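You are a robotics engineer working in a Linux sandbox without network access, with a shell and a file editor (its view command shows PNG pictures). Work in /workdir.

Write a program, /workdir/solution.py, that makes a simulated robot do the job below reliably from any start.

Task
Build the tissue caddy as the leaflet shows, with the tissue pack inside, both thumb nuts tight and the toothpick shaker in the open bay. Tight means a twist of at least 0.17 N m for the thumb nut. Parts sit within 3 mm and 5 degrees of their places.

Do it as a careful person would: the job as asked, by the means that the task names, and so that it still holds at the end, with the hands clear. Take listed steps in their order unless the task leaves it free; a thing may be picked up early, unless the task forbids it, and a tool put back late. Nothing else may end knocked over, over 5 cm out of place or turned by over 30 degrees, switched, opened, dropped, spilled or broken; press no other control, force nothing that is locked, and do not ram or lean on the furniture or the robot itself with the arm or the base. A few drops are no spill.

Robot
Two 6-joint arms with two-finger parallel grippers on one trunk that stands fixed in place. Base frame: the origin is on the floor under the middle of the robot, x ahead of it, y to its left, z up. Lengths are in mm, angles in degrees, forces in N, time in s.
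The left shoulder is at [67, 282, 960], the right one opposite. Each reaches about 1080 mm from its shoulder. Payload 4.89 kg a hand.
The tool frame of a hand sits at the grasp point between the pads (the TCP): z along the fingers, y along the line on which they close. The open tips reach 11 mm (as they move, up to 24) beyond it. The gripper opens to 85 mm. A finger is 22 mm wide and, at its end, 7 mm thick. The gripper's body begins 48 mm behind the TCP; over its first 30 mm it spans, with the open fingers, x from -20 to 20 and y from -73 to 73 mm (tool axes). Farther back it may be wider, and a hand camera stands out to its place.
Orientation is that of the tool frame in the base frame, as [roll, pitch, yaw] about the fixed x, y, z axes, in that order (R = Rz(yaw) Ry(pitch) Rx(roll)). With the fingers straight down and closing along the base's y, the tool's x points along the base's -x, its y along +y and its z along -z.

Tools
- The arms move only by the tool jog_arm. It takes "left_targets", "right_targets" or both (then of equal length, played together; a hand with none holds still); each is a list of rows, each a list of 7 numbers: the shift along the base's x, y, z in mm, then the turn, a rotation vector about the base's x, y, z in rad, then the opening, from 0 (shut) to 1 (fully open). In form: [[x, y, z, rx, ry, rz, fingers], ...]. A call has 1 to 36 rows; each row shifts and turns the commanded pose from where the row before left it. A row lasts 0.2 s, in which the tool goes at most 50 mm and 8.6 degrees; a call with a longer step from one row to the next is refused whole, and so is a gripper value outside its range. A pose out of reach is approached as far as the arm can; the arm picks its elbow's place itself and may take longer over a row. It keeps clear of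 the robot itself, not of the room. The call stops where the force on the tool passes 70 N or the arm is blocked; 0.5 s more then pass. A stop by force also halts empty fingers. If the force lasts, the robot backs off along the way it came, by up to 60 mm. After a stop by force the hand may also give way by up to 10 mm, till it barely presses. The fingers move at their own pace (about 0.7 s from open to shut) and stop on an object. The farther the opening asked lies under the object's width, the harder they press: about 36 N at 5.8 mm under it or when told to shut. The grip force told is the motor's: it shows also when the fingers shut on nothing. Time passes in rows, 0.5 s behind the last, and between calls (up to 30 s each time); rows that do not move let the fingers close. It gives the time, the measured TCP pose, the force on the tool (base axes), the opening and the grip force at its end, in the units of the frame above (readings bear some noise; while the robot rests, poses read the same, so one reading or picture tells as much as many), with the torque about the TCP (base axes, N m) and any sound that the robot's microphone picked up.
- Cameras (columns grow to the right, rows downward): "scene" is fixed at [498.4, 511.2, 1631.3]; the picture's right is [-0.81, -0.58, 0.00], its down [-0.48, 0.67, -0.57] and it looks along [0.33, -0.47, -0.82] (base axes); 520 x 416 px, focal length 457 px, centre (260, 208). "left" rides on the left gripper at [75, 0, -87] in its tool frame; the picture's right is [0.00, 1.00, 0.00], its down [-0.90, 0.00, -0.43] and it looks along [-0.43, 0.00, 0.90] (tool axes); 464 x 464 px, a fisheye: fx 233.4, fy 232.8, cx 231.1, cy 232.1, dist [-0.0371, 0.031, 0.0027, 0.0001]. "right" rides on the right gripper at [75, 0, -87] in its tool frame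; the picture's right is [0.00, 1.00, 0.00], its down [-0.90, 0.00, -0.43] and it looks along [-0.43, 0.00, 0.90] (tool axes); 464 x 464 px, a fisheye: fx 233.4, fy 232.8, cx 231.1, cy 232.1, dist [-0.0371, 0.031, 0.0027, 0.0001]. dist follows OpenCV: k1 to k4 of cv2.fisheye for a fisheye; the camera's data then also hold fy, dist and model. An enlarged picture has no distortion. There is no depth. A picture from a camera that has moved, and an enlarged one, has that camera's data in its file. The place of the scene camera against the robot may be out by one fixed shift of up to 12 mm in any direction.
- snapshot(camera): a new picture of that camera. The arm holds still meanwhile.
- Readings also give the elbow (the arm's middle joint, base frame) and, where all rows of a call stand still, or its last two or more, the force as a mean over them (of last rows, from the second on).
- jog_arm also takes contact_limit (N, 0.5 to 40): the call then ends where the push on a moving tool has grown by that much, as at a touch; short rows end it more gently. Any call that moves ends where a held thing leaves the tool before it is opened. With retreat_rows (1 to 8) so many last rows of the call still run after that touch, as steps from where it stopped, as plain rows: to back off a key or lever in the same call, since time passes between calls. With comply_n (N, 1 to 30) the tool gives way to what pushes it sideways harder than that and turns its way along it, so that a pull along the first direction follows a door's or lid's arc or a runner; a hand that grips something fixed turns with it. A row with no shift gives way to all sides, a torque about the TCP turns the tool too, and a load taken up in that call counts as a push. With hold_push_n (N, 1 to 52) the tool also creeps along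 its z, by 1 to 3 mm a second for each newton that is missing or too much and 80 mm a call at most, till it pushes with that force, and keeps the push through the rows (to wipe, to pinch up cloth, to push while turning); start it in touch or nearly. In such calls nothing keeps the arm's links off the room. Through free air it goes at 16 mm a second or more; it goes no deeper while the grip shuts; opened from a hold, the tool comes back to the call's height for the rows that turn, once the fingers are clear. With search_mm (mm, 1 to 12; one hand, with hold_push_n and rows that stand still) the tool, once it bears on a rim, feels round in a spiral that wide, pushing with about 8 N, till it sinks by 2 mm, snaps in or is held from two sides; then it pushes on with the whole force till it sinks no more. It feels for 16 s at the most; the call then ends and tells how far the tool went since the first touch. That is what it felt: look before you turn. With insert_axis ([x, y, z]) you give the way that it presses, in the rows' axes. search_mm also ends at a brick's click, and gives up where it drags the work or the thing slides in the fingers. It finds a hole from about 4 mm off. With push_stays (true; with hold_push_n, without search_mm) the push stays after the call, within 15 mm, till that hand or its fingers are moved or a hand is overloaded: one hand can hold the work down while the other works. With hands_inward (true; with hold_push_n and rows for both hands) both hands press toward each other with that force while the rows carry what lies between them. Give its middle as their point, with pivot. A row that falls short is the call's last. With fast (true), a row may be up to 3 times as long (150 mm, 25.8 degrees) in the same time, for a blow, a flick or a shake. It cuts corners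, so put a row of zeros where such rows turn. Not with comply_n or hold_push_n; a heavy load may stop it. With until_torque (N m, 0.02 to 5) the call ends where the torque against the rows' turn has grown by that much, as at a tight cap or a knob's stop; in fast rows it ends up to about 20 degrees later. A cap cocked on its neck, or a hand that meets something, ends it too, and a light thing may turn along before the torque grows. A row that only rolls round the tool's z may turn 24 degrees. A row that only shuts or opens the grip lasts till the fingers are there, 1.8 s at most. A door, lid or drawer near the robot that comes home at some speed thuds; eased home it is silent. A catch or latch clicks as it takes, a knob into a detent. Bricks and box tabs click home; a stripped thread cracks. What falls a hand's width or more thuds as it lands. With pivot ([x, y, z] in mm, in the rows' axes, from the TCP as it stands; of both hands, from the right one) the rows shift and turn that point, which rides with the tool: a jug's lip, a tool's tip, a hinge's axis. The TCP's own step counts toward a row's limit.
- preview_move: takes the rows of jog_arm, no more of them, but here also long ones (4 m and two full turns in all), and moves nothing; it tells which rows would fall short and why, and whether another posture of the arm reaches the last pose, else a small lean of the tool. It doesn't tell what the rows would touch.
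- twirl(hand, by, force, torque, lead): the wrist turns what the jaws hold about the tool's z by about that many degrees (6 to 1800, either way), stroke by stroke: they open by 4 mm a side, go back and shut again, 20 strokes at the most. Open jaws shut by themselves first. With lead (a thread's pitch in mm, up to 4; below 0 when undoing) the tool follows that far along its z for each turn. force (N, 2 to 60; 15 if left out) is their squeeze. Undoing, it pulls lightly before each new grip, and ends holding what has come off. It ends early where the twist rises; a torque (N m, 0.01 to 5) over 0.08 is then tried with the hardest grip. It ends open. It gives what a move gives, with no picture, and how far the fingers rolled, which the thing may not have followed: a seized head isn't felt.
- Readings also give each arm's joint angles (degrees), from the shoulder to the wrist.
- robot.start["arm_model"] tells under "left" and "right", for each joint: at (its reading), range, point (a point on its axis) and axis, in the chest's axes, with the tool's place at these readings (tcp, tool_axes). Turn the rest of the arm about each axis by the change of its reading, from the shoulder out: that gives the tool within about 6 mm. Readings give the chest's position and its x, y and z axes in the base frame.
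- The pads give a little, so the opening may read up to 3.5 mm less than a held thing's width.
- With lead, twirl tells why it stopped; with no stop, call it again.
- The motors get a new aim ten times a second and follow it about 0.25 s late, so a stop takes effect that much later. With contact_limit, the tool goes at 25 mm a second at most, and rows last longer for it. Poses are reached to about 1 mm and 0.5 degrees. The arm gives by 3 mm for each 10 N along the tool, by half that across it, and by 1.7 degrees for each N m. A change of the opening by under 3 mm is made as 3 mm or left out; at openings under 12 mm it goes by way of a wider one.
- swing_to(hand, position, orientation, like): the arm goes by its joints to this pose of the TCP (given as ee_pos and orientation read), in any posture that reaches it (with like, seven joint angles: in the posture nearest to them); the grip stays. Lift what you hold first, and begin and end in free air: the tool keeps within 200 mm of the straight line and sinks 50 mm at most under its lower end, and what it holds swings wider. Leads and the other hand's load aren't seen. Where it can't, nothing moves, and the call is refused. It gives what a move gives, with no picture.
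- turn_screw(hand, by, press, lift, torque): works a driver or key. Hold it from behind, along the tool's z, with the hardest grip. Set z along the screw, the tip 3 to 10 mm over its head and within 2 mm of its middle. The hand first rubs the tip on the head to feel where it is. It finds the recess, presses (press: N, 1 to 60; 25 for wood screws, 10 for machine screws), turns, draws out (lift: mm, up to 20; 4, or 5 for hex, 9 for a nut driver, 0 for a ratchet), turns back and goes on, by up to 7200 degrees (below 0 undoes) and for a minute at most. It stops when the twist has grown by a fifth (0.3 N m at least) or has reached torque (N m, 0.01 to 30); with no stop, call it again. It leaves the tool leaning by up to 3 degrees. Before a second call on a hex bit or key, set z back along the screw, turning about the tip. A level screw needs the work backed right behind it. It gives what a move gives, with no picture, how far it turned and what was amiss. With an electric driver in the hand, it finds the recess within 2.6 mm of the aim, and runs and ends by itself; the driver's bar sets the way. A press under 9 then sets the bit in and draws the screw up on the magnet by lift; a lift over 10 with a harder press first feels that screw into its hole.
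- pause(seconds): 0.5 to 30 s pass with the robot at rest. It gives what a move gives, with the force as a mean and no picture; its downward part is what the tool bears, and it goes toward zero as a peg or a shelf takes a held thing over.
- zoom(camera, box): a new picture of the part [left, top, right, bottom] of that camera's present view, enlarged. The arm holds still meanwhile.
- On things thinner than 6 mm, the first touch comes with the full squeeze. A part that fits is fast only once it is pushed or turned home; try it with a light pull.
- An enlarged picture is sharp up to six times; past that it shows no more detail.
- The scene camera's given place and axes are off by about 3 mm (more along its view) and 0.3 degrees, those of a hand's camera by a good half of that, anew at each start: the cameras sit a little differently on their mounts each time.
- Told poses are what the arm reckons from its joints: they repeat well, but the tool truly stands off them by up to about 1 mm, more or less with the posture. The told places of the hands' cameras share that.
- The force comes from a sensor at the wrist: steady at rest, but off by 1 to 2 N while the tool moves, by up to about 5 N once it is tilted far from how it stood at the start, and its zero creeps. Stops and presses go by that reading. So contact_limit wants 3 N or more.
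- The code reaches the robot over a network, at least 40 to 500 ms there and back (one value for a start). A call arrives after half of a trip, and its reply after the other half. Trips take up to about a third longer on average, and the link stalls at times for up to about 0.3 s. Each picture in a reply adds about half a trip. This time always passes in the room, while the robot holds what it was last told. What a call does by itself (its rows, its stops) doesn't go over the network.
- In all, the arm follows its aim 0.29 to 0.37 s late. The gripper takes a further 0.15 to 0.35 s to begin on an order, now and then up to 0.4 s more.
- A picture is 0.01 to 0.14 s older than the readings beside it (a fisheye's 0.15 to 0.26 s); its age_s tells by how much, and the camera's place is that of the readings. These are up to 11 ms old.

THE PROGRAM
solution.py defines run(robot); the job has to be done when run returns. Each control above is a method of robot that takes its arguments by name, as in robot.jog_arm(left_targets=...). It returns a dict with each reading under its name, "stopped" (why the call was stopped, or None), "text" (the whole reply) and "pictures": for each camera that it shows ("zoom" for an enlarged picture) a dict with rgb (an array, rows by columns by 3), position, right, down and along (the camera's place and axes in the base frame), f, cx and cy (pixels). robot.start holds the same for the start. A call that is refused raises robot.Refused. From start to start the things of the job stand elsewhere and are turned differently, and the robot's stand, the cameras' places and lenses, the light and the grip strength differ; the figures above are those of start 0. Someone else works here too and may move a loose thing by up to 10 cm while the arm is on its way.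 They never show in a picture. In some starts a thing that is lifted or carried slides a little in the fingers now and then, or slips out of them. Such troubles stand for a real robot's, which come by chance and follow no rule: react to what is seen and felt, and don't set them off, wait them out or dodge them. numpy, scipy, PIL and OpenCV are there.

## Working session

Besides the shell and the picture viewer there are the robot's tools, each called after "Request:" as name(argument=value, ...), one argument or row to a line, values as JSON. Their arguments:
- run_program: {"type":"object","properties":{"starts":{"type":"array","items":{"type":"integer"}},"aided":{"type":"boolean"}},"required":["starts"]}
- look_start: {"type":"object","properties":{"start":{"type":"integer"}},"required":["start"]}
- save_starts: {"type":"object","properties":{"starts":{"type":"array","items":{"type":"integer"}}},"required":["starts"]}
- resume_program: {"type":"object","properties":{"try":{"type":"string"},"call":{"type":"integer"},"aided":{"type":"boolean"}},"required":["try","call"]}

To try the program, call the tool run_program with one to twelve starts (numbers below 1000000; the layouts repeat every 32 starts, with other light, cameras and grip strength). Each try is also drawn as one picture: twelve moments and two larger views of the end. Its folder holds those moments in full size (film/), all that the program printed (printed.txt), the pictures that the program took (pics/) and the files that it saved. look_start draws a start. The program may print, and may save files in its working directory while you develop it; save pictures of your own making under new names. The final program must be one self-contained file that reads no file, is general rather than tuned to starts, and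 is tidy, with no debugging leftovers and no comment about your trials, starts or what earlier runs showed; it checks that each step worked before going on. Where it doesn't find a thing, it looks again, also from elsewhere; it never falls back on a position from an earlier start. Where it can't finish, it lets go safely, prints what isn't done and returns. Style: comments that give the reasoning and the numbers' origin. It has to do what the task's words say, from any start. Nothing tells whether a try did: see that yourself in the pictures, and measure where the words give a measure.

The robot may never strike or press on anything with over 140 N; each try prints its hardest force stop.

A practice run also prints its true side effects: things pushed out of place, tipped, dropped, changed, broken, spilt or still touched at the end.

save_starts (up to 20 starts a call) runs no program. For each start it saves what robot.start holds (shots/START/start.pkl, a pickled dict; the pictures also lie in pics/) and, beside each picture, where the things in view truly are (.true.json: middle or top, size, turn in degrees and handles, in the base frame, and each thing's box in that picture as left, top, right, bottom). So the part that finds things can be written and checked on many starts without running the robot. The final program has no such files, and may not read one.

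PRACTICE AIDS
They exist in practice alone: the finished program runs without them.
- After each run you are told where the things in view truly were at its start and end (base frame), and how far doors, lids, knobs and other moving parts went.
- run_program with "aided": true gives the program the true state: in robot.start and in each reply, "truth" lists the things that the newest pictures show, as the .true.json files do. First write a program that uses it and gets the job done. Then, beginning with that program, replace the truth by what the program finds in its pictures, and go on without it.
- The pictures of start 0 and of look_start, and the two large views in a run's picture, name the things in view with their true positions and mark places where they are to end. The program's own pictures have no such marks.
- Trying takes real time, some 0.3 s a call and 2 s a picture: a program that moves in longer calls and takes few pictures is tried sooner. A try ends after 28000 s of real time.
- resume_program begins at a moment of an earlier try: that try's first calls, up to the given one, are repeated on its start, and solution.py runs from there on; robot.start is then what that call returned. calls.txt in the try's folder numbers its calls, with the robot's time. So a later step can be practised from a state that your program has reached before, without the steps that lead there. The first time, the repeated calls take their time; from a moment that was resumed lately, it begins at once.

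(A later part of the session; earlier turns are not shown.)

Request:
run_program(
  starts=[334,335,336,337,338,339,340,341,342,343,344,345],
)

```text
start 334: the program ran to its end; ended at 1232 s after 445 calls; force stops 0; side effects: none; picture: runs/054_start334/film.png
truly, at the start (base frame, mm): caddy frame middle [882.0, -8.0, 787.0], turned -85.0 degrees; cross panel middle [849.0, 169.0, 779.0], turned 1.0 degrees; cross panel middle [848.0, 265.0, 779.0], turned 1.0 degrees; cross panel middle [847.0, 329.0, 779.0], turned 1.0 degrees; long panel middle [847.0, 361.0, 779.0], turned 1.0 degrees; long panel middle [848.0, 233.0, 779.0], turned 1.0 degrees; short panel middle [849.0, 201.0, 779.0], turned 1.0 degrees; short panel middle [848.0, 297.0, 779.0], turned 1.0 degrees; tissue pack middle [726.0, -265.0, 765.0], turned 165.0 degrees; slotted lid middle [899.0, -282.0, 756.0], turned -76.0 degrees; toothpick shaker middle [718.0, -43.0, 783.0], turned -10.0 degrees; thumb nut middle [736.0, 166.0, 747.0], turned 168.0 degrees; thumb nut middle [683.0, 17.0, 747.0], turned -23.0 degrees; lid rest middle [899.0, -282.0, 746.0], turned -76.0 degrees; panel stand middle [848.0, 265.0, 753.0], turned -89.0 degrees
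truly, at the end (base frame, mm): caddy frame middle [777.0, -18.0, 787.0], turned -116.0 degrees; cross panel middle [758.0, -59.0, 787.0], turned -26.0 degrees; cross panel middle [822.0, 76.0, 787.0], turned -26.0 degrees; cross panel middle [732.0, -113.0, 787.0], turned -26.0 degrees; long panel middle [826.0, -9.0, 787.0], turned 64.0 degrees; long panel middle [754.0, 26.0, 787.0], turned 64.0 degrees; short panel middle [708.0, -69.0, 787.0], turned -116.0 degrees; short panel middle [780.0, -103.0, 787.0], turned -116.0 degrees; tissue pack middle [789.0, 8.0, 781.0], turned -115.0 degrees; slotted lid middle [790.0, 8.0, 822.0], turned 64.0 degrees; toothpick shaker middle [744.0, -87.0, 799.0], turned -169.0 degrees; thumb nut middle [787.0, 94.0, 833.0], turned -78.0 degrees; thumb nut middle [793.0, -76.0, 833.0], turned 99.0 degrees; panel stand middle [848.0, 265.0, 753.0], turned -89.0 degrees

start 335: the program ran to its end; ended at 1173 s after 409 calls; force stops 0; side effects: none; picture: runs/054_start335/film.png
truly, at the start (base frame, mm): caddy frame middle [910.0, 27.0, 787.0], turned 97.0 degrees; cross panel middle [668.0, 215.0, 779.0], turned -32.0 degrees; cross panel middle [719.0, 296.0, 779.0], turned -32.0 degrees; cross panel middle [754.0, 350.0, 779.0], turned -32.0 degrees; long panel middle [771.0, 377.0, 779.0], turned -32.0 degrees; long panel middle [702.0, 269.0, 779.0], turned -32.0 degrees; short panel middle [685.0, 242.0, 779.0], turned -32.0 degrees; short panel middle [737.0, 323.0, 779.0], turned -32.0 degrees; tissue pack middle [758.0, -260.0, 765.0], turned 69.0 degrees; slotted lid middle [926.0, -217.0, 756.0], turned -121.0 degrees; toothpick shaker middle [719.0, -114.0, 783.0], turned 128.0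 degrees; thumb nut middle [746.0, 63.0, 747.0], turned -89.0 degrees; thumb nut middle [788.0, 51.0, 747.0], turned 175.0 degrees; panel stand middle [719.0, 296.0, 753.0], turned -122.0 degrees
truly, at the end (base frame, mm): caddy frame middle [781.0, 49.0, 787.0], turned 107.0 degrees; cross panel middle [749.0, 149.0, 787.0], turned 17.0 degrees; cross panel middle [813.0, -51.0, 787.0], turned 18.0 degrees; cross panel middle [767.0, 92.0, 787.0], turned 17.0 degrees; long panel middle [828.0, 31.0, 787.0], turned -73.0 degrees; long panel middle [752.0, 8.0, 787.0], turned -73.0 degrees; short panel middle [797.0, 132.0, 787.0], turned -73.0 degrees; short panel middle [720.0, 108.0, 787.0], turned -73.0 degrees; tissue pack middle [789.0, 20.0, 781.0], turned 108.0 degrees; slotted lid middle [791.0, 20.0, 822.0], turned -73.0 degrees; toothpick shaker middle [760.0, 121.0, 799.0], turned -124.0 degrees; thumb nut middle [729.0, 80.0, 833.0], turned 36.0 degrees; thumb nut middle [851.0, -39.0, 833.0], turned -87.0 degrees; panel stand middle [719.0, 295.0, 753.0], turned -122.0 degrees

start 336: the program ran to its end; ended at 1089 s after 406 calls; force stops 0; side effects: none; picture: runs/054_start336/film.png
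truly, at the start (base frame, mm): caddy frame middle [913.0, -128.0, 787.0], turned -100.0 degrees; cross panel middle [732.0, 17.0, 779.0], turned -13.0 degrees; cross panel middle [752.0, 110.0, 779.0], turned -13.0 degrees; cross panel middle [766.0, 173.0, 779.0], turned -13.0 degrees; long panel middle [773.0, 204.0, 779.0], turned -13.0 degrees; long panel middle [745.0, 79.0, 779.0], turned -13.0 degrees; short panel middle [739.0, 48.0, 779.0], turned -13.0 degrees; short panel middle [759.0, 142.0, 779.0], turned -13.0 degrees; tissue pack middle [749.0, -175.0, 765.0], turned -139.0 degrees; slotted lid middle [859.0, -427.0, 756.0], turned -56.0 degrees; toothpick shaker middle [724.0, -67.0, 783.0], turned 27.0 degrees; thumb nut middle [657.0, -315.0, 747.0], turned -76.0 degrees; thumb nut middle [735.0, -275.0, 747.0], turned -147.0 degrees; panel stand middle [752.0, 110.0, 753.0], turned -103.0 degrees; lid rest middle [859.0, -427.0, 746.0], turned -56.0 degrees
truly, at the end (base frame, mm): caddy frame middle [736.0, -114.0, 787.0], turned -157.0 degrees; cross panel middle [695.0, -131.0, 787.0], turned -67.0 degrees; cross panel middle [833.0, -74.0, 787.0], turned -67.0 degrees; cross panel middle [639.0, -154.0, 787.0], turned -68.0 degrees; long panel middle [779.0, -139.0, 787.0], turned 23.0 degrees; long panel middle [749.0, -65.0, 787.0], turned 23.0 degrees; short panel middle [652.0, -106.0, 787.0], turned 23.0 degrees; short panel middle [682.0, -179.0, 787.0], turned 23.0 degrees; tissue pack middle [763.0, -102.0, 781.0], turned -158.0 degrees; slotted lid middle [764.0, -101.0, 822.0], turned 23.0 degrees; toothpick shaker middle [667.0, -142.0, 799.0], turned 87.0 degrees; thumb nut middle [818.0, -36.0, 833.0], turned 60.0 degrees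; thumb nut middle [710.0, -168.0, 833.0], turned -42.0 degrees; lid rest middle [859.0, -427.0, 746.0], turned -56.0 degrees; panel stand middle [753.0, 111.0, 753.0], turned -103.0 degrees

start 337: the program ran to its end; ended at 1239 s after 399 calls; force stops 0; side effects: none; picture: runs/054_start337/film.png
truly, at the start (base frame, mm): caddy frame middle [760.0, 7.0, 787.0], turned 18.0 degrees; cross panel middle [849.0, 140.0, 779.0], turned -16.0 degrees; cross panel middle [876.0, 232.0, 779.0], turned -16.0 degrees; cross panel middle [894.0, 293.0, 779.0], turned -16.0 degrees; long panel middle [903.0, 324.0, 779.0], turned -16.0 degrees; long panel middle [867.0, 201.0, 779.0], turned -16.0 degrees; short panel middle [858.0, 170.0, 779.0], turned -16.0 degrees; short panel middle [885.0, 263.0, 779.0], turned -16.0 degrees; tissue pack middle [718.0, -194.0, 765.0], turned -84.0 degrees; slotted lid middle [850.0, -269.0, 756.0], turned -104.0 degrees; toothpick shaker middle [663.0, 142.0, 783.0], turned 79.0 degrees; thumb nut middle [759.0, 171.0, 747.0], turned -162.0 degrees; thumb nut middle [1021.0, -245.0, 747.0], turned -7.0 degrees; lid rest middle [850.0, -269.0, 746.0], turned -104.0 degrees
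truly, at the end (base frame, mm): caddy frame middle [759.0, 7.0, 787.0], turned 17.0 degrees; cross panel middle [803.0, 20.0, 787.0], turned -74.0 degrees; cross panel middle [659.0, -23.0, 787.0], turned -74.0 degrees; cross panel middle [860.0, 37.0, 787.0], turned -73.0 degrees; long panel middle [741.0, -39.0, 787.0], turned 17.0 degrees; long panel middle [720.0, 37.0, 787.0], turned 17.0 degrees; short panel middle [843.0, -9.0, 787.0], turned 17.0 degrees; short panel middle [820.0, 67.0, 787.0], turned 17.0 degrees; tissue pack middle [730.0, 1.0, 781.0], turned -163.0 degrees; slotted lid middle [731.0, -1.0, 822.0], turned -164.0 degrees; toothpick shaker middle [832.0, 29.0, 799.0], turned 96.0 degrees; thumb nut middle [670.0, -61.0, 833.0], turned -60.0 degrees; thumb nut middle [791.0, 58.0, 833.0], turned 67.0 degrees; lid rest middle [850.0, -269.0, 746.0], turned -104.0 degrees

start 338: the program ran to its end; ended at 1231 s after 386 calls; force stops 0; side effects: none; picture: runs/054_start338/film.png
truly, at the start (base frame, mm): caddy frame middle [804.0, -65.0, 787.0], turned -66.0 degrees; cross panel middle [780.0, 121.0, 779.0], turned 2.0 degrees; cross panel middle [776.0, 217.0, 779.0], turned 2.0 degrees; cross panel middle [774.0, 281.0, 779.0], turned 2.0 degrees; long panel middle [773.0, 313.0, 779.0], turned 2.0 degrees; long panel middle [778.0, 185.0, 779.0], turned 2.0 degrees; short panel middle [779.0, 153.0, 779.0], turned 2.0 degrees; short panel middle [775.0, 249.0, 779.0], turned 2.0 degrees; tissue pack middle [755.0, -463.0, 765.0], turned -30.0 degrees; slotted lid middle [934.0, -311.0, 756.0], turned -87.0 degrees; toothpick shaker middle [694.0, -306.0, 783.0], turned 149.0 degrees; thumb nut middle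 [628.0, -131.0, 747.0], turned 7.0 degrees; thumb nut middle [650.0, 19.0, 747.0], turned -113.0 degrees; panel stand middle [776.0, 217.0, 753.0], turned -88.0 degrees; lid rest middle [934.0, -311.0, 746.0], turned -87.0 degrees
truly, at the end (base frame, mm): caddy frame middle [747.0, -68.0, 787.0], turned -121.0 degrees; cross panel middle [801.0, 22.0, 787.0], turned -31.0 degrees; cross panel middle [724.0, -107.0, 787.0], turned -31.0 degrees; cross panel middle [694.0, -159.0, 787.0], turned -31.0 degrees; long panel middle [797.0, -63.0, 787.0], turned 59.0 degrees; long panel middle [728.0, -22.0, 787.0], turned 59.0 degrees; short panel middle [674.0, -112.0, 787.0], turned -121.0 degrees; short panel middle [742.0, -153.0, 787.0], turned -121.0 degrees; tissue pack middle [762.0, -42.0, 781.0], turned 59.0 degrees; slotted lid middle [763.0, -42.0, 822.0], turned 59.0 degrees; toothpick shaker middle [708.0, -131.0, 799.0], turned -109.0 degrees; thumb nut middle [758.0, -127.0, 833.0], turned 99.0 degrees; thumb nut middle [767.0, 43.0, 833.0], turned 3.0 degrees; panel stand middle [776.0, 217.0, 753.0], turned -88.0 degrees

start 339: the program ran to its end; ended at 1727 s after 677 calls; force stops 0; side effects: tc shaker on the floor; picture: runs/054_start339/film.png
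truly, at the start (base frame, mm): caddy frame middle [859.0, -148.0, 787.0], turned 84.0 degrees; cross panel middle [848.0, 49.0, 779.0], turned 13.0 degrees; cross panel middle [826.0, 142.0, 779.0], turned 13.0 degrees; cross panel middle [811.0, 204.0, 779.0], turned 13.0 degrees; long panel middle [804.0, 236.0, 779.0], turned 13.0 degrees; long panel middle [834.0, 111.0, 779.0], turned 13.0 degrees; short panel middle [841.0, 80.0, 779.0], turned 13.0 degrees; short panel middle [819.0, 173.0, 779.0], turned 13.0 degrees; tissue pack middle [830.0, -408.0, 765.0], turned -72.0 degrees; slotted lid middle [1004.0, -388.0, 756.0], turned -109.0 degrees; toothpick shaker middle [718.0, 36.0, 783.0], turned 174.0 degrees; thumb nut middle [697.0, -315.0, 747.0], turned 102.0 degrees; thumb nut middle [691.0, -140.0, 747.0], turned 81.0 degrees; panel stand middle [826.0, 142.0, 753.0], turned -77.0 degrees; lid rest middle [1004.0, -388.0, 746.0], turned -109.0 degrees
truly, at the end (base frame, mm): caddy frame middle [719.0, -71.0, 787.0], turned 93.0 degrees; cross panel middle [717.0, -26.0, 787.0], turned 3.0 degrees; cross panel middle [725.0, -175.0, 787.0], turned 3.0 degrees; cross panel middle [715.0, 34.0, 787.0], turned 3.0 degrees; long panel middle [761.0, -99.0, 787.0], turned -87.0 degrees; long panel middle [681.0, -103.0, 787.0], turned -87.0 degrees; short panel middle [756.0, 6.0, 787.0], turned -87.0 degrees; short panel middle [676.0, 1.0, 787.0], turned -87.0 degrees; tissue pack middle [720.0, -101.0, 781.0], turned 93.0 degrees; slotted lid middle [721.0, -101.0, 822.0], turned -87.0 degrees; toothpick shaker middle [779.0, 84.0, 20.0], turned 88.0 degrees; thumb nut middle [677.0, -28.0, 833.0], turned -133.0 degrees; thumb nut middle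 [764.0, -173.0, 833.0], turned -175.0 degrees
Not done: the shaker and all that follows it in the leaflet, because the shaker is lost.

start 340: the program ran to its end; ended at 1201 s after 415 calls; force stops 0; side effects: none; picture: runs/054_start340/film.png
truly, at the start (base frame, mm): caddy frame middle [885.0, -25.0, 787.0], turned -92.0 degrees; cross panel middle [824.0, 191.0, 779.0], turned -15.0 degrees; cross panel middle [849.0, 283.0, 779.0], turned -15.0 degrees; cross panel middle [865.0, 345.0, 779.0], turned -15.0 degrees; long panel middle [874.0, 376.0, 779.0], turned -15.0 degrees; long panel middle [840.0, 252.0, 779.0], turned -15.0 degrees; short panel middle [832.0, 222.0, 779.0], turned -15.0 degrees; short panel middle [857.0, 314.0, 779.0], turned -15.0 degrees; tissue pack middle [687.0, -195.0, 765.0], turned -59.0 degrees; slotted lid middle [872.0, -320.0, 756.0], turned -67.0 degrees; toothpick shaker middle [695.0, 49.0, 783.0], turned 81.0 degrees; thumb nut middle [725.0, 109.0, 747.0], turned -54.0 degrees; thumb nut middle [722.0, -53.0, 747.0], turned 7.0 degrees; lid rest middle [872.0, -320.0, 746.0], turned -67.0 degrees; panel stand middle [849.0, 283.0, 753.0], turned -105.0 degrees
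truly, at the end (base frame, mm): caddy frame middle [771.0, -26.0, 787.0], turned -121.0 degrees; cross panel middle [748.0, -65.0, 787.0], turned -31.0 degrees; cross panel middle [825.0, 63.0, 787.0], turned -31.0 degrees; cross panel middle [716.0, -116.0, 787.0], turned -31.0 degrees; long panel middle [753.0, 21.0, 787.0], turned 59.0 degrees; long panel middle [820.0, -22.0, 787.0], turned 59.0 degrees; short panel middle [698.0, -70.0, 787.0], turned 59.0 degrees; short panel middle [765.0, -111.0, 787.0], turned 59.0 degrees; tissue pack middle [787.0, -1.0, 781.0], turned 58.0 degrees; slotted lid middle [786.0, 0.0, 822.0], turned 59.0 degrees; toothpick shaker middle [732.0, -90.0, 799.0], turned 116.0 degrees; thumb nut middle [782.0, -85.0, 833.0], turned 61.0 degrees; thumb nut middle [791.0, 84.0, 833.0], turned 122.0 degrees; panel stand middle [849.0, 283.0, 753.0], turned -105.0 degrees; lid rest middle [872.0, -320.0, 746.0], turned -67.0 degrees

start 341: the program ran to its end; ended at 1077 s after 371 calls; force stops 0; side effects: none; picture: runs/054_start341/film.png
truly, at the start (base frame, mm): caddy frame middle [910.0, -89.0, 787.0], turned -149.0 degrees; cross panel middle [882.0, 97.0, 779.0], turned 33.0 degrees; cross panel middle [830.0, 178.0, 779.0], turned 33.0 degrees; cross panel middle [796.0, 232.0, 779.0], turned 33.0 degrees; long panel middle [778.0, 258.0, 779.0], turned 33.0 degrees; long panel middle [847.0, 151.0, 779.0], turned 33.0 degrees; short panel middle [865.0, 124.0, 779.0], turned 33.0 degrees; short panel middle [813.0, 205.0, 779.0], turned 33.0 degrees; tissue pack middle [776.0, -394.0, 765.0], turned -83.0 degrees; slotted lid middle [942.0, -332.0, 756.0], turned -90.0 degrees; toothpick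 shaker middle [845.0, -282.0, 783.0], turned 92.0 degrees; thumb nut middle [738.0, -106.0, 747.0], turned -4.0 degrees; thumb nut middle [828.0, -488.0, 747.0], turned 173.0 degrees; black tray middle [265.0, 780.0, 755.0], turned 0.0 degrees
truly, at the end (base frame, mm): caddy frame middle [749.0, 20.0, 787.0], turned 116.0 degrees; cross panel middle [703.0, 115.0, 787.0], turned 26.0 degrees; cross panel middle [795.0, -74.0, 787.0], turned 26.0 degrees; long panel middle [798.0, 11.0, 787.0], turned -64.0 degrees; long panel middle [726.0, -24.0, 787.0], turned -64.0 degrees; short panel middle [752.0, 105.0, 787.0], turned -64.0 degrees; short panel middle [680.0, 70.0, 787.0], turned -64.0 degrees; tissue pack middle [760.0, -6.0, 781.0], turned -64.0 degrees; slotted lid middle [762.0, -7.0, 822.0], turned -64.0 degrees; toothpick shaker middle [715.0, 88.0, 799.0], turned -157.0 degrees; thumb nut middle [831.0, -57.0, 833.0], turned 113.0 degrees; thumb nut middle [693.0, 43.0, 833.0], turned -54.0 degrees

start 342: the program ran to its end; ended at 1366 s after 465 calls; force stops 0; side effects: none; picture: runs/054_start342/film.png
truly, at the start (base frame, mm): caddy frame middle [797.0, 25.0, 787.0], turned 15.0 degrees; cross panel middle [818.0, 180.0, 779.0], turned 2.0 degrees; cross panel middle [815.0, 276.0, 779.0], turned 2.0 degrees; cross panel middle [813.0, 340.0, 779.0], turned 2.0 degrees; long panel middle [812.0, 372.0, 779.0], turned 2.0 degrees; long panel middle [816.0, 244.0, 779.0], turned 2.0 degrees; short panel middle [817.0, 212.0, 779.0], turned 2.0 degrees; short panel middle [814.0, 308.0, 779.0], turned 2.0 degrees; tissue pack middle [770.0, -233.0, 765.0], turned -99.0 degrees; slotted lid middle [891.0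, -236.0, 756.0], turned -95.0 degrees; toothpick shaker middle [770.0, -127.0, 783.0], turned -169.0 degrees; thumb nut middle [876.0, -96.0, 747.0], turned 79.0 degrees; thumb nut middle [946.0, -93.0, 747.0], turned 177.0 degrees; panel stand middle [815.0, 276.0, 753.0], turned -88.0 degrees; lid rest middle [891.0, -236.0, 746.0], turned -95.0 degrees
truly, at the end (base frame, mm): caddy frame middle [747.0, 16.0, 787.0], turned 15.0 degrees; cross panel middle [848.0, 43.0, 787.0], turned -75.0 degrees; cross panel middle [646.0, -12.0, 787.0], turned -75.0 degrees; cross panel middle [790.0, 28.0, 787.0], turned -75.0 degrees; long panel middle [729.0, -31.0, 787.0], turned 15.0 degrees; long panel middle [708.0, 47.0, 787.0], turned 15.0 degrees; short panel middle [830.0, -3.0, 787.0], turned 15.0 degrees; short panel middle [809.0, 75.0, 787.0], turned 15.0 degrees; tissue pack middle [718.0, 8.0, 781.0], turned -164.0 degrees; slotted lid middle [718.0, 8.0, 822.0], turned -164.0 degrees; toothpick shaker middle [820.0, 36.0, 799.0], turned -152.0 degrees; thumb nut middle [656.0, -50.0, 833.0], turned -167.0 degrees; thumb nut middle [779.0, 67.0, 833.0], turned -84.0 degrees; panel stand middle [815.0, 277.0, 753.0], turned -88.0 degrees

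start 343: the program ran to its end; ended at 1052 s after 559 calls; force stops 0; side effects: none; picture: runs/054_start343/film.png
truly, at the start (base frame, mm): caddy frame middle [887.0, -71.0, 787.0], turned 96.0 degrees; cross panel middle [873.0, 145.0, 779.0], turned 2.0 degrees; cross panel middle [870.0, 241.0, 779.0], turned 2.0 degrees; cross panel middle [868.0, 305.0, 779.0], turned 2.0 degrees; long panel middle [867.0, 337.0, 779.0], turned 2.0 degrees; long panel middle [871.0, 209.0, 779.0], turned 2.0 degrees; short panel middle [872.0, 177.0, 779.0], turned 2.0 degrees; short panel middle [869.0, 273.0, 779.0], turned 2.0 degrees; tissue pack middle [767.0, -293.0, 765.0], turned 42.0 degrees; slotted lid middle [989.0, -329.0, 756.0], turned -102.0 degrees; toothpick shaker middle [761.0, 20.0, 783.0], turned 108.0 degrees; thumb nut middle [678.0, -23.0, 747.0], turned -136.0 degrees; thumb nut middle [680.0, 63.0, 747.0], turned -16.0 degrees; panel stand middle [870.0, 241.0, 753.0], turned -88.0 degrees
truly, at the end (base frame, mm): caddy frame middle [775.0, -17.0, 787.0], turned 73.0 degrees; cross panel middle [789.0, 25.0, 787.0], turned -17.0 degrees; cross panel middle [746.0, -118.0, 787.0], turned -17.0 degrees; cross panel middle [806.0, 83.0, 787.0], turned -17.0 degrees; long panel middle [805.0, -57.0, 787.0], turned -107.0 degrees; long panel middle [728.0, -35.0, 787.0], turned -107.0 degrees; short panel middle [835.0, 43.0, 787.0], turned -107.0 degrees; short panel middle [759.0, 67.0, 787.0], turned -107.0 degrees; tissue pack middle [765.0, -45.0, 781.0], turned 74.0 degrees; slotted lid middle [950.0, -301.0, 752.0], turned -100.0 degrees; toothpick shaker middle [701.0, 158.0, 783.0], turned 108.0 degrees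; thumb nut middle [678.0, -23.0, 747.0], turned -136.0 degrees; thumb nut middle [680.0, 63.0, 747.0], turned -16.0 degrees
Not done: the lid and all that follows it in the leaflet, because the lid can't be gripped.

start 344: the program ran to its end; ended at 1092 s after 360 calls; force stops 0; side effects: none; picture: runs/054_start344/film.png
truly, at the start (base frame, mm): caddy frame middle [873.0, -83.0, 787.0], turned -81.0 degrees; cross panel middle [843.0, 152.0, 779.0], turned 9.0 degrees; cross panel middle [828.0, 247.0, 779.0], turned 9.0 degrees; cross panel middle [819.0, 310.0, 779.0], turned 9.0 degrees; long panel middle [814.0, 342.0, 779.0], turned 9.0 degrees; long panel middle [833.0, 215.0, 779.0], turned 9.0 degrees; short panel middle [838.0, 184.0, 779.0], turned 9.0 degrees; short panel middle [823.0, 279.0, 779.0], turned 9.0 degrees; tissue pack middle [738.0, -361.0, 765.0], turned -6.0 degrees; slotted lid middle [882.0, -320.0, 756.0], turned -82.0 degrees; toothpick shaker middle [688.0, 11.0, 783.0], turned -133.0 degrees; thumb nut middle [714.0, -166.0, 747.0], turned -142.0 degrees; thumb nut middle [718.0, -227.0, 747.0], turned -149.0 degrees; panel stand middle [828.0, 247.0, 753.0], turned -81.0 degrees; lid rest middle [882.0, -320.0, 746.0], turned -82.0 degrees
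truly, at the end (base frame, mm): caddy frame middle [772.0, -7.0, 787.0], turned -116.0 degrees; cross panel middle [818.0, 87.0, 787.0], turned -26.0 degrees; cross panel middle [752.0, -48.0, 787.0], turned -26.0 degrees; cross panel middle [725.0, -102.0, 787.0], turned -26.0 degrees; long panel middle [749.0, 37.0, 787.0], turned 64.0 degrees; long panel middle [820.0, 1.0, 787.0], turned 64.0 degrees; short panel middle [703.0, -58.0, 787.0], turned -116.0 degrees; short panel middle [774.0, -93.0, 787.0], turned -116.0 degrees; tissue pack middle [784.0, 19.0, 781.0], turned 64.0 degrees; slotted lid middle [785.0, 20.0, 822.0], turned 64.0 degrees; toothpick shaker middle [739.0, -74.0, 799.0], turned -51.0 degrees; thumb nut middle [782.0, 105.0, 833.0], turned -144.0 degrees; thumb nut middle [788.0, -65.0, 833.0], turned -107.0 degrees; panel stand middle [828.0, 247.0, 753.0], turned -81.0 degrees; lid rest middle [882.0, -320.0, 746.0], turned -82.0 degrees

start 345: the program ran to its end; ended at 1172 s after 426 calls; force stops 0; side effects: none; picture: runs/054_start345/film.png
truly, at the start (base frame, mm): caddy frame middle [811.0, -7.0, 787.0], turned 177.0 degrees; cross panel middle [775.0, 198.0, 779.0], turned 1.0 degrees; cross panel middle [773.0, 294.0, 779.0], turned 1.0 degrees; cross panel middle [771.0, 358.0, 779.0], turned 1.0 degrees; long panel middle [770.0, 390.0, 779.0], turned 1.0 degrees; long panel middle [773.0, 262.0, 779.0], turned 1.0 degrees; short panel middle [774.0, 230.0, 779.0], turned 1.0 degrees; short panel middle [772.0, 326.0, 779.0], turned 1.0 degrees; tissue pack middle [700.0, -236.0, 765.0], turned 146.0 degrees; slotted lid middle [924.0, -247.0, 756.0], turned -112.0 degrees; toothpick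 shaker middle [609.0, 55.0, 783.0], turned -14.0 degrees; thumb nut middle [894.0, 153.0, 747.0], turned 163.0 degrees; thumb nut middle [670.0, -107.0, 747.0], turned 48.0 degrees; black tray middle [215.0, 930.0, 755.0], turned 0.0 degrees
truly, at the end (base frame, mm): caddy frame middle [752.0, 1.0, 787.0], turned 106.0 degrees; cross panel middle [741.0, 44.0, 787.0], turned 16.0 degrees; cross panel middle [781.0, -100.0, 787.0], turned 16.0 degrees; cross panel middle [724.0, 102.0, 787.0], turned 16.0 degrees; long panel middle [799.0, -17.0, 787.0], turned -74.0 degrees; long panel middle [722.0, -39.0, 787.0], turned -75.0 degrees; short panel middle [771.0, 83.0, 787.0], turned -74.0 degrees; short panel middle [694.0, 62.0, 787.0], turned -74.0 degrees; tissue pack middle [760.0, -29.0, 781.0], turned -74.0 degrees; slotted lid middle [761.0, -27.0, 822.0], turned -75.0 degrees; toothpick shaker middle [733.0, 72.0, 799.0], turned -92.0 degrees; thumb nut middle [702.0, 34.0, 833.0], turned -127.0 degrees; thumb nut middle [819.0, -89.0, 833.0], turned 166.0 degrees; panel stand middle [773.0, 294.0, 753.0], turned -89.0 degrees
```

View /workdir/runs/054_start339/film.png

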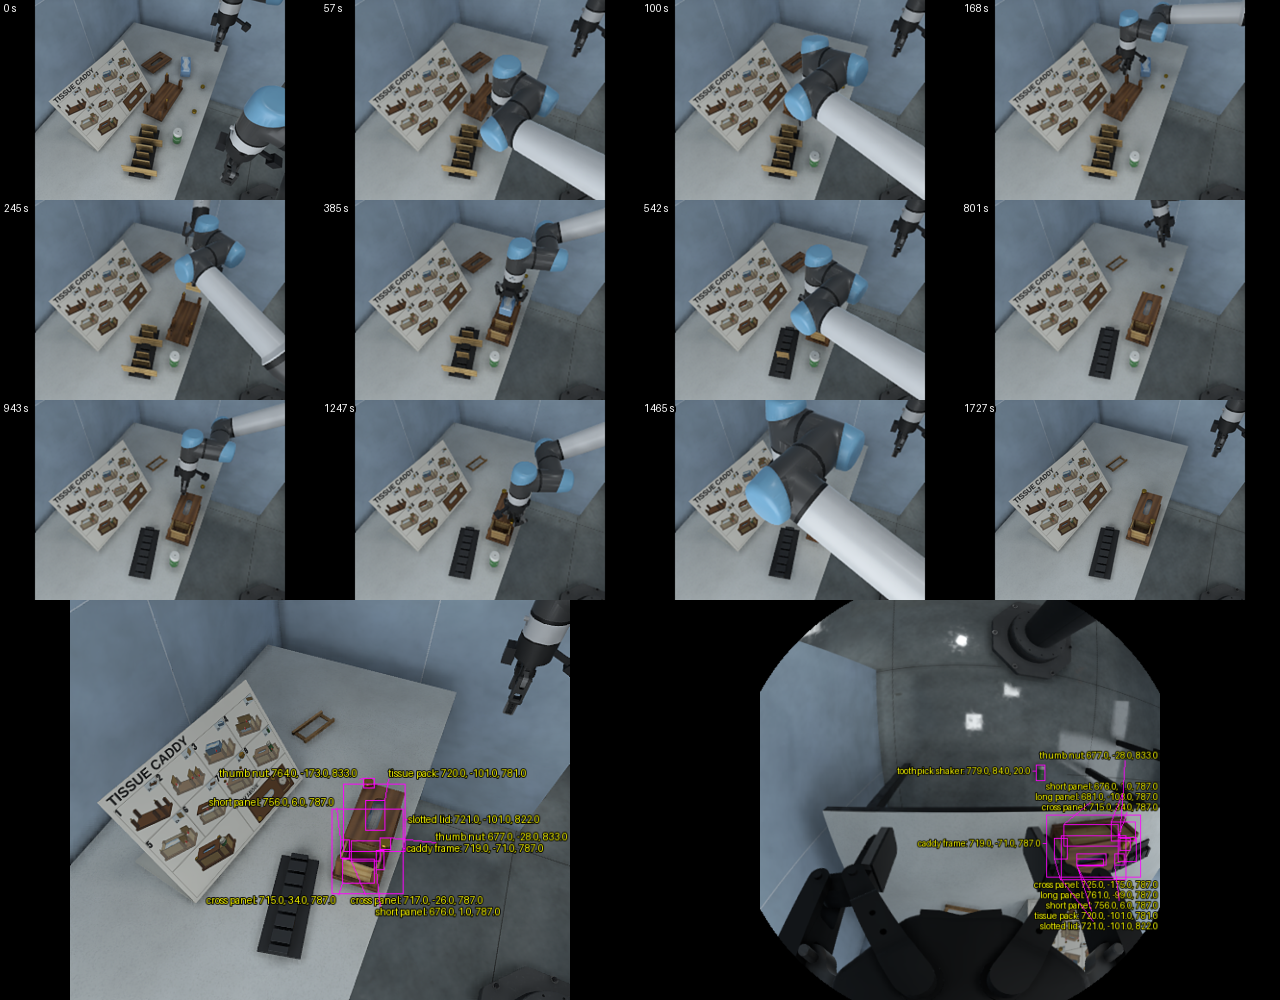

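View /workdir/runs/054_start343/film.png

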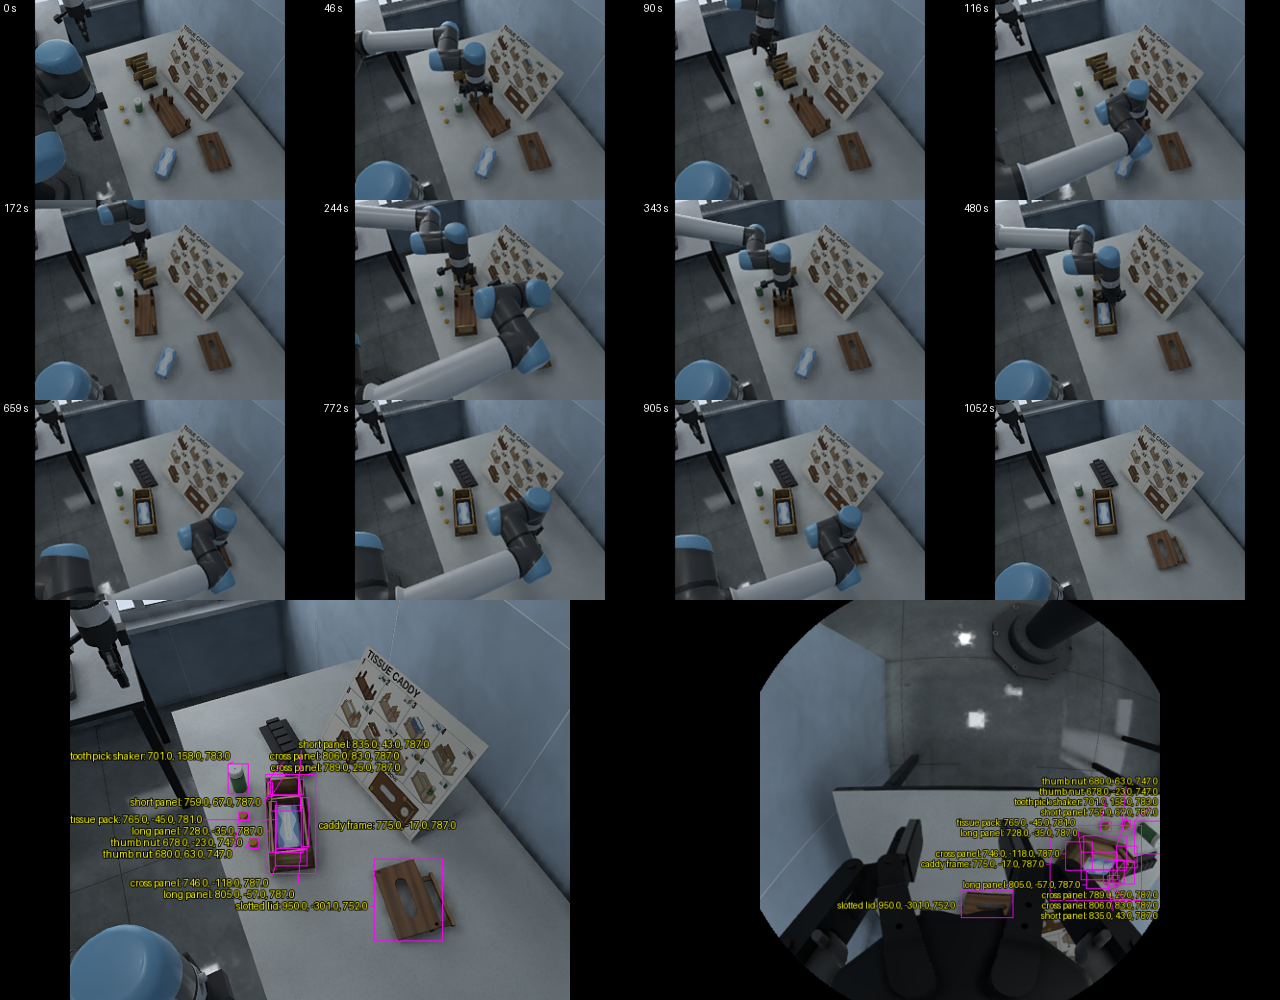

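```bash
cd /workdir && ls src && wc -l src/* && cat runs/054_start339/printed.txt runs/054_start343/printed.txt; ls runs/054_start339 runs/054_start339/pics | head -30
```

```text
a_geometry.py
b_parts.py
c_vision.py
d_arm.py
e_bench.py
f_handling.py
g_build.py
z_run.py
   223 src/a_geometry.py
    77 src/b_parts.py
   343 src/c_vision.py
   206 src/d_arm.py
   375 src/e_bench.py
   491 src/f_handling.py
   303 src/g_build.py
    10 src/z_run.py
  2028 total
Not done: the shaker and all that follows it in the leaflet, because the shaker is lost.
Not done: the lid and all that follows it in the leaflet, because the lid can't be gripped.
runs/054_start339:
calls.txt
film
film.png
pics
printed.txt
solution.py

runs/054_start339/pics:
000_left.json
000_left.png
000_right.json
000_right.png
000_scene.json
000_scene.png
003_zoom.json
003_zoom.png
007_zoom.json
007_zoom.png
010_zoom.json
010_zoom.png
012_zoom.json
012_zoom.png
015_zoom.json
015_zoom.png
017_zoom.json
017_zoom.png
021_zoom.json
021_zoom.png
024_zoom.json
```

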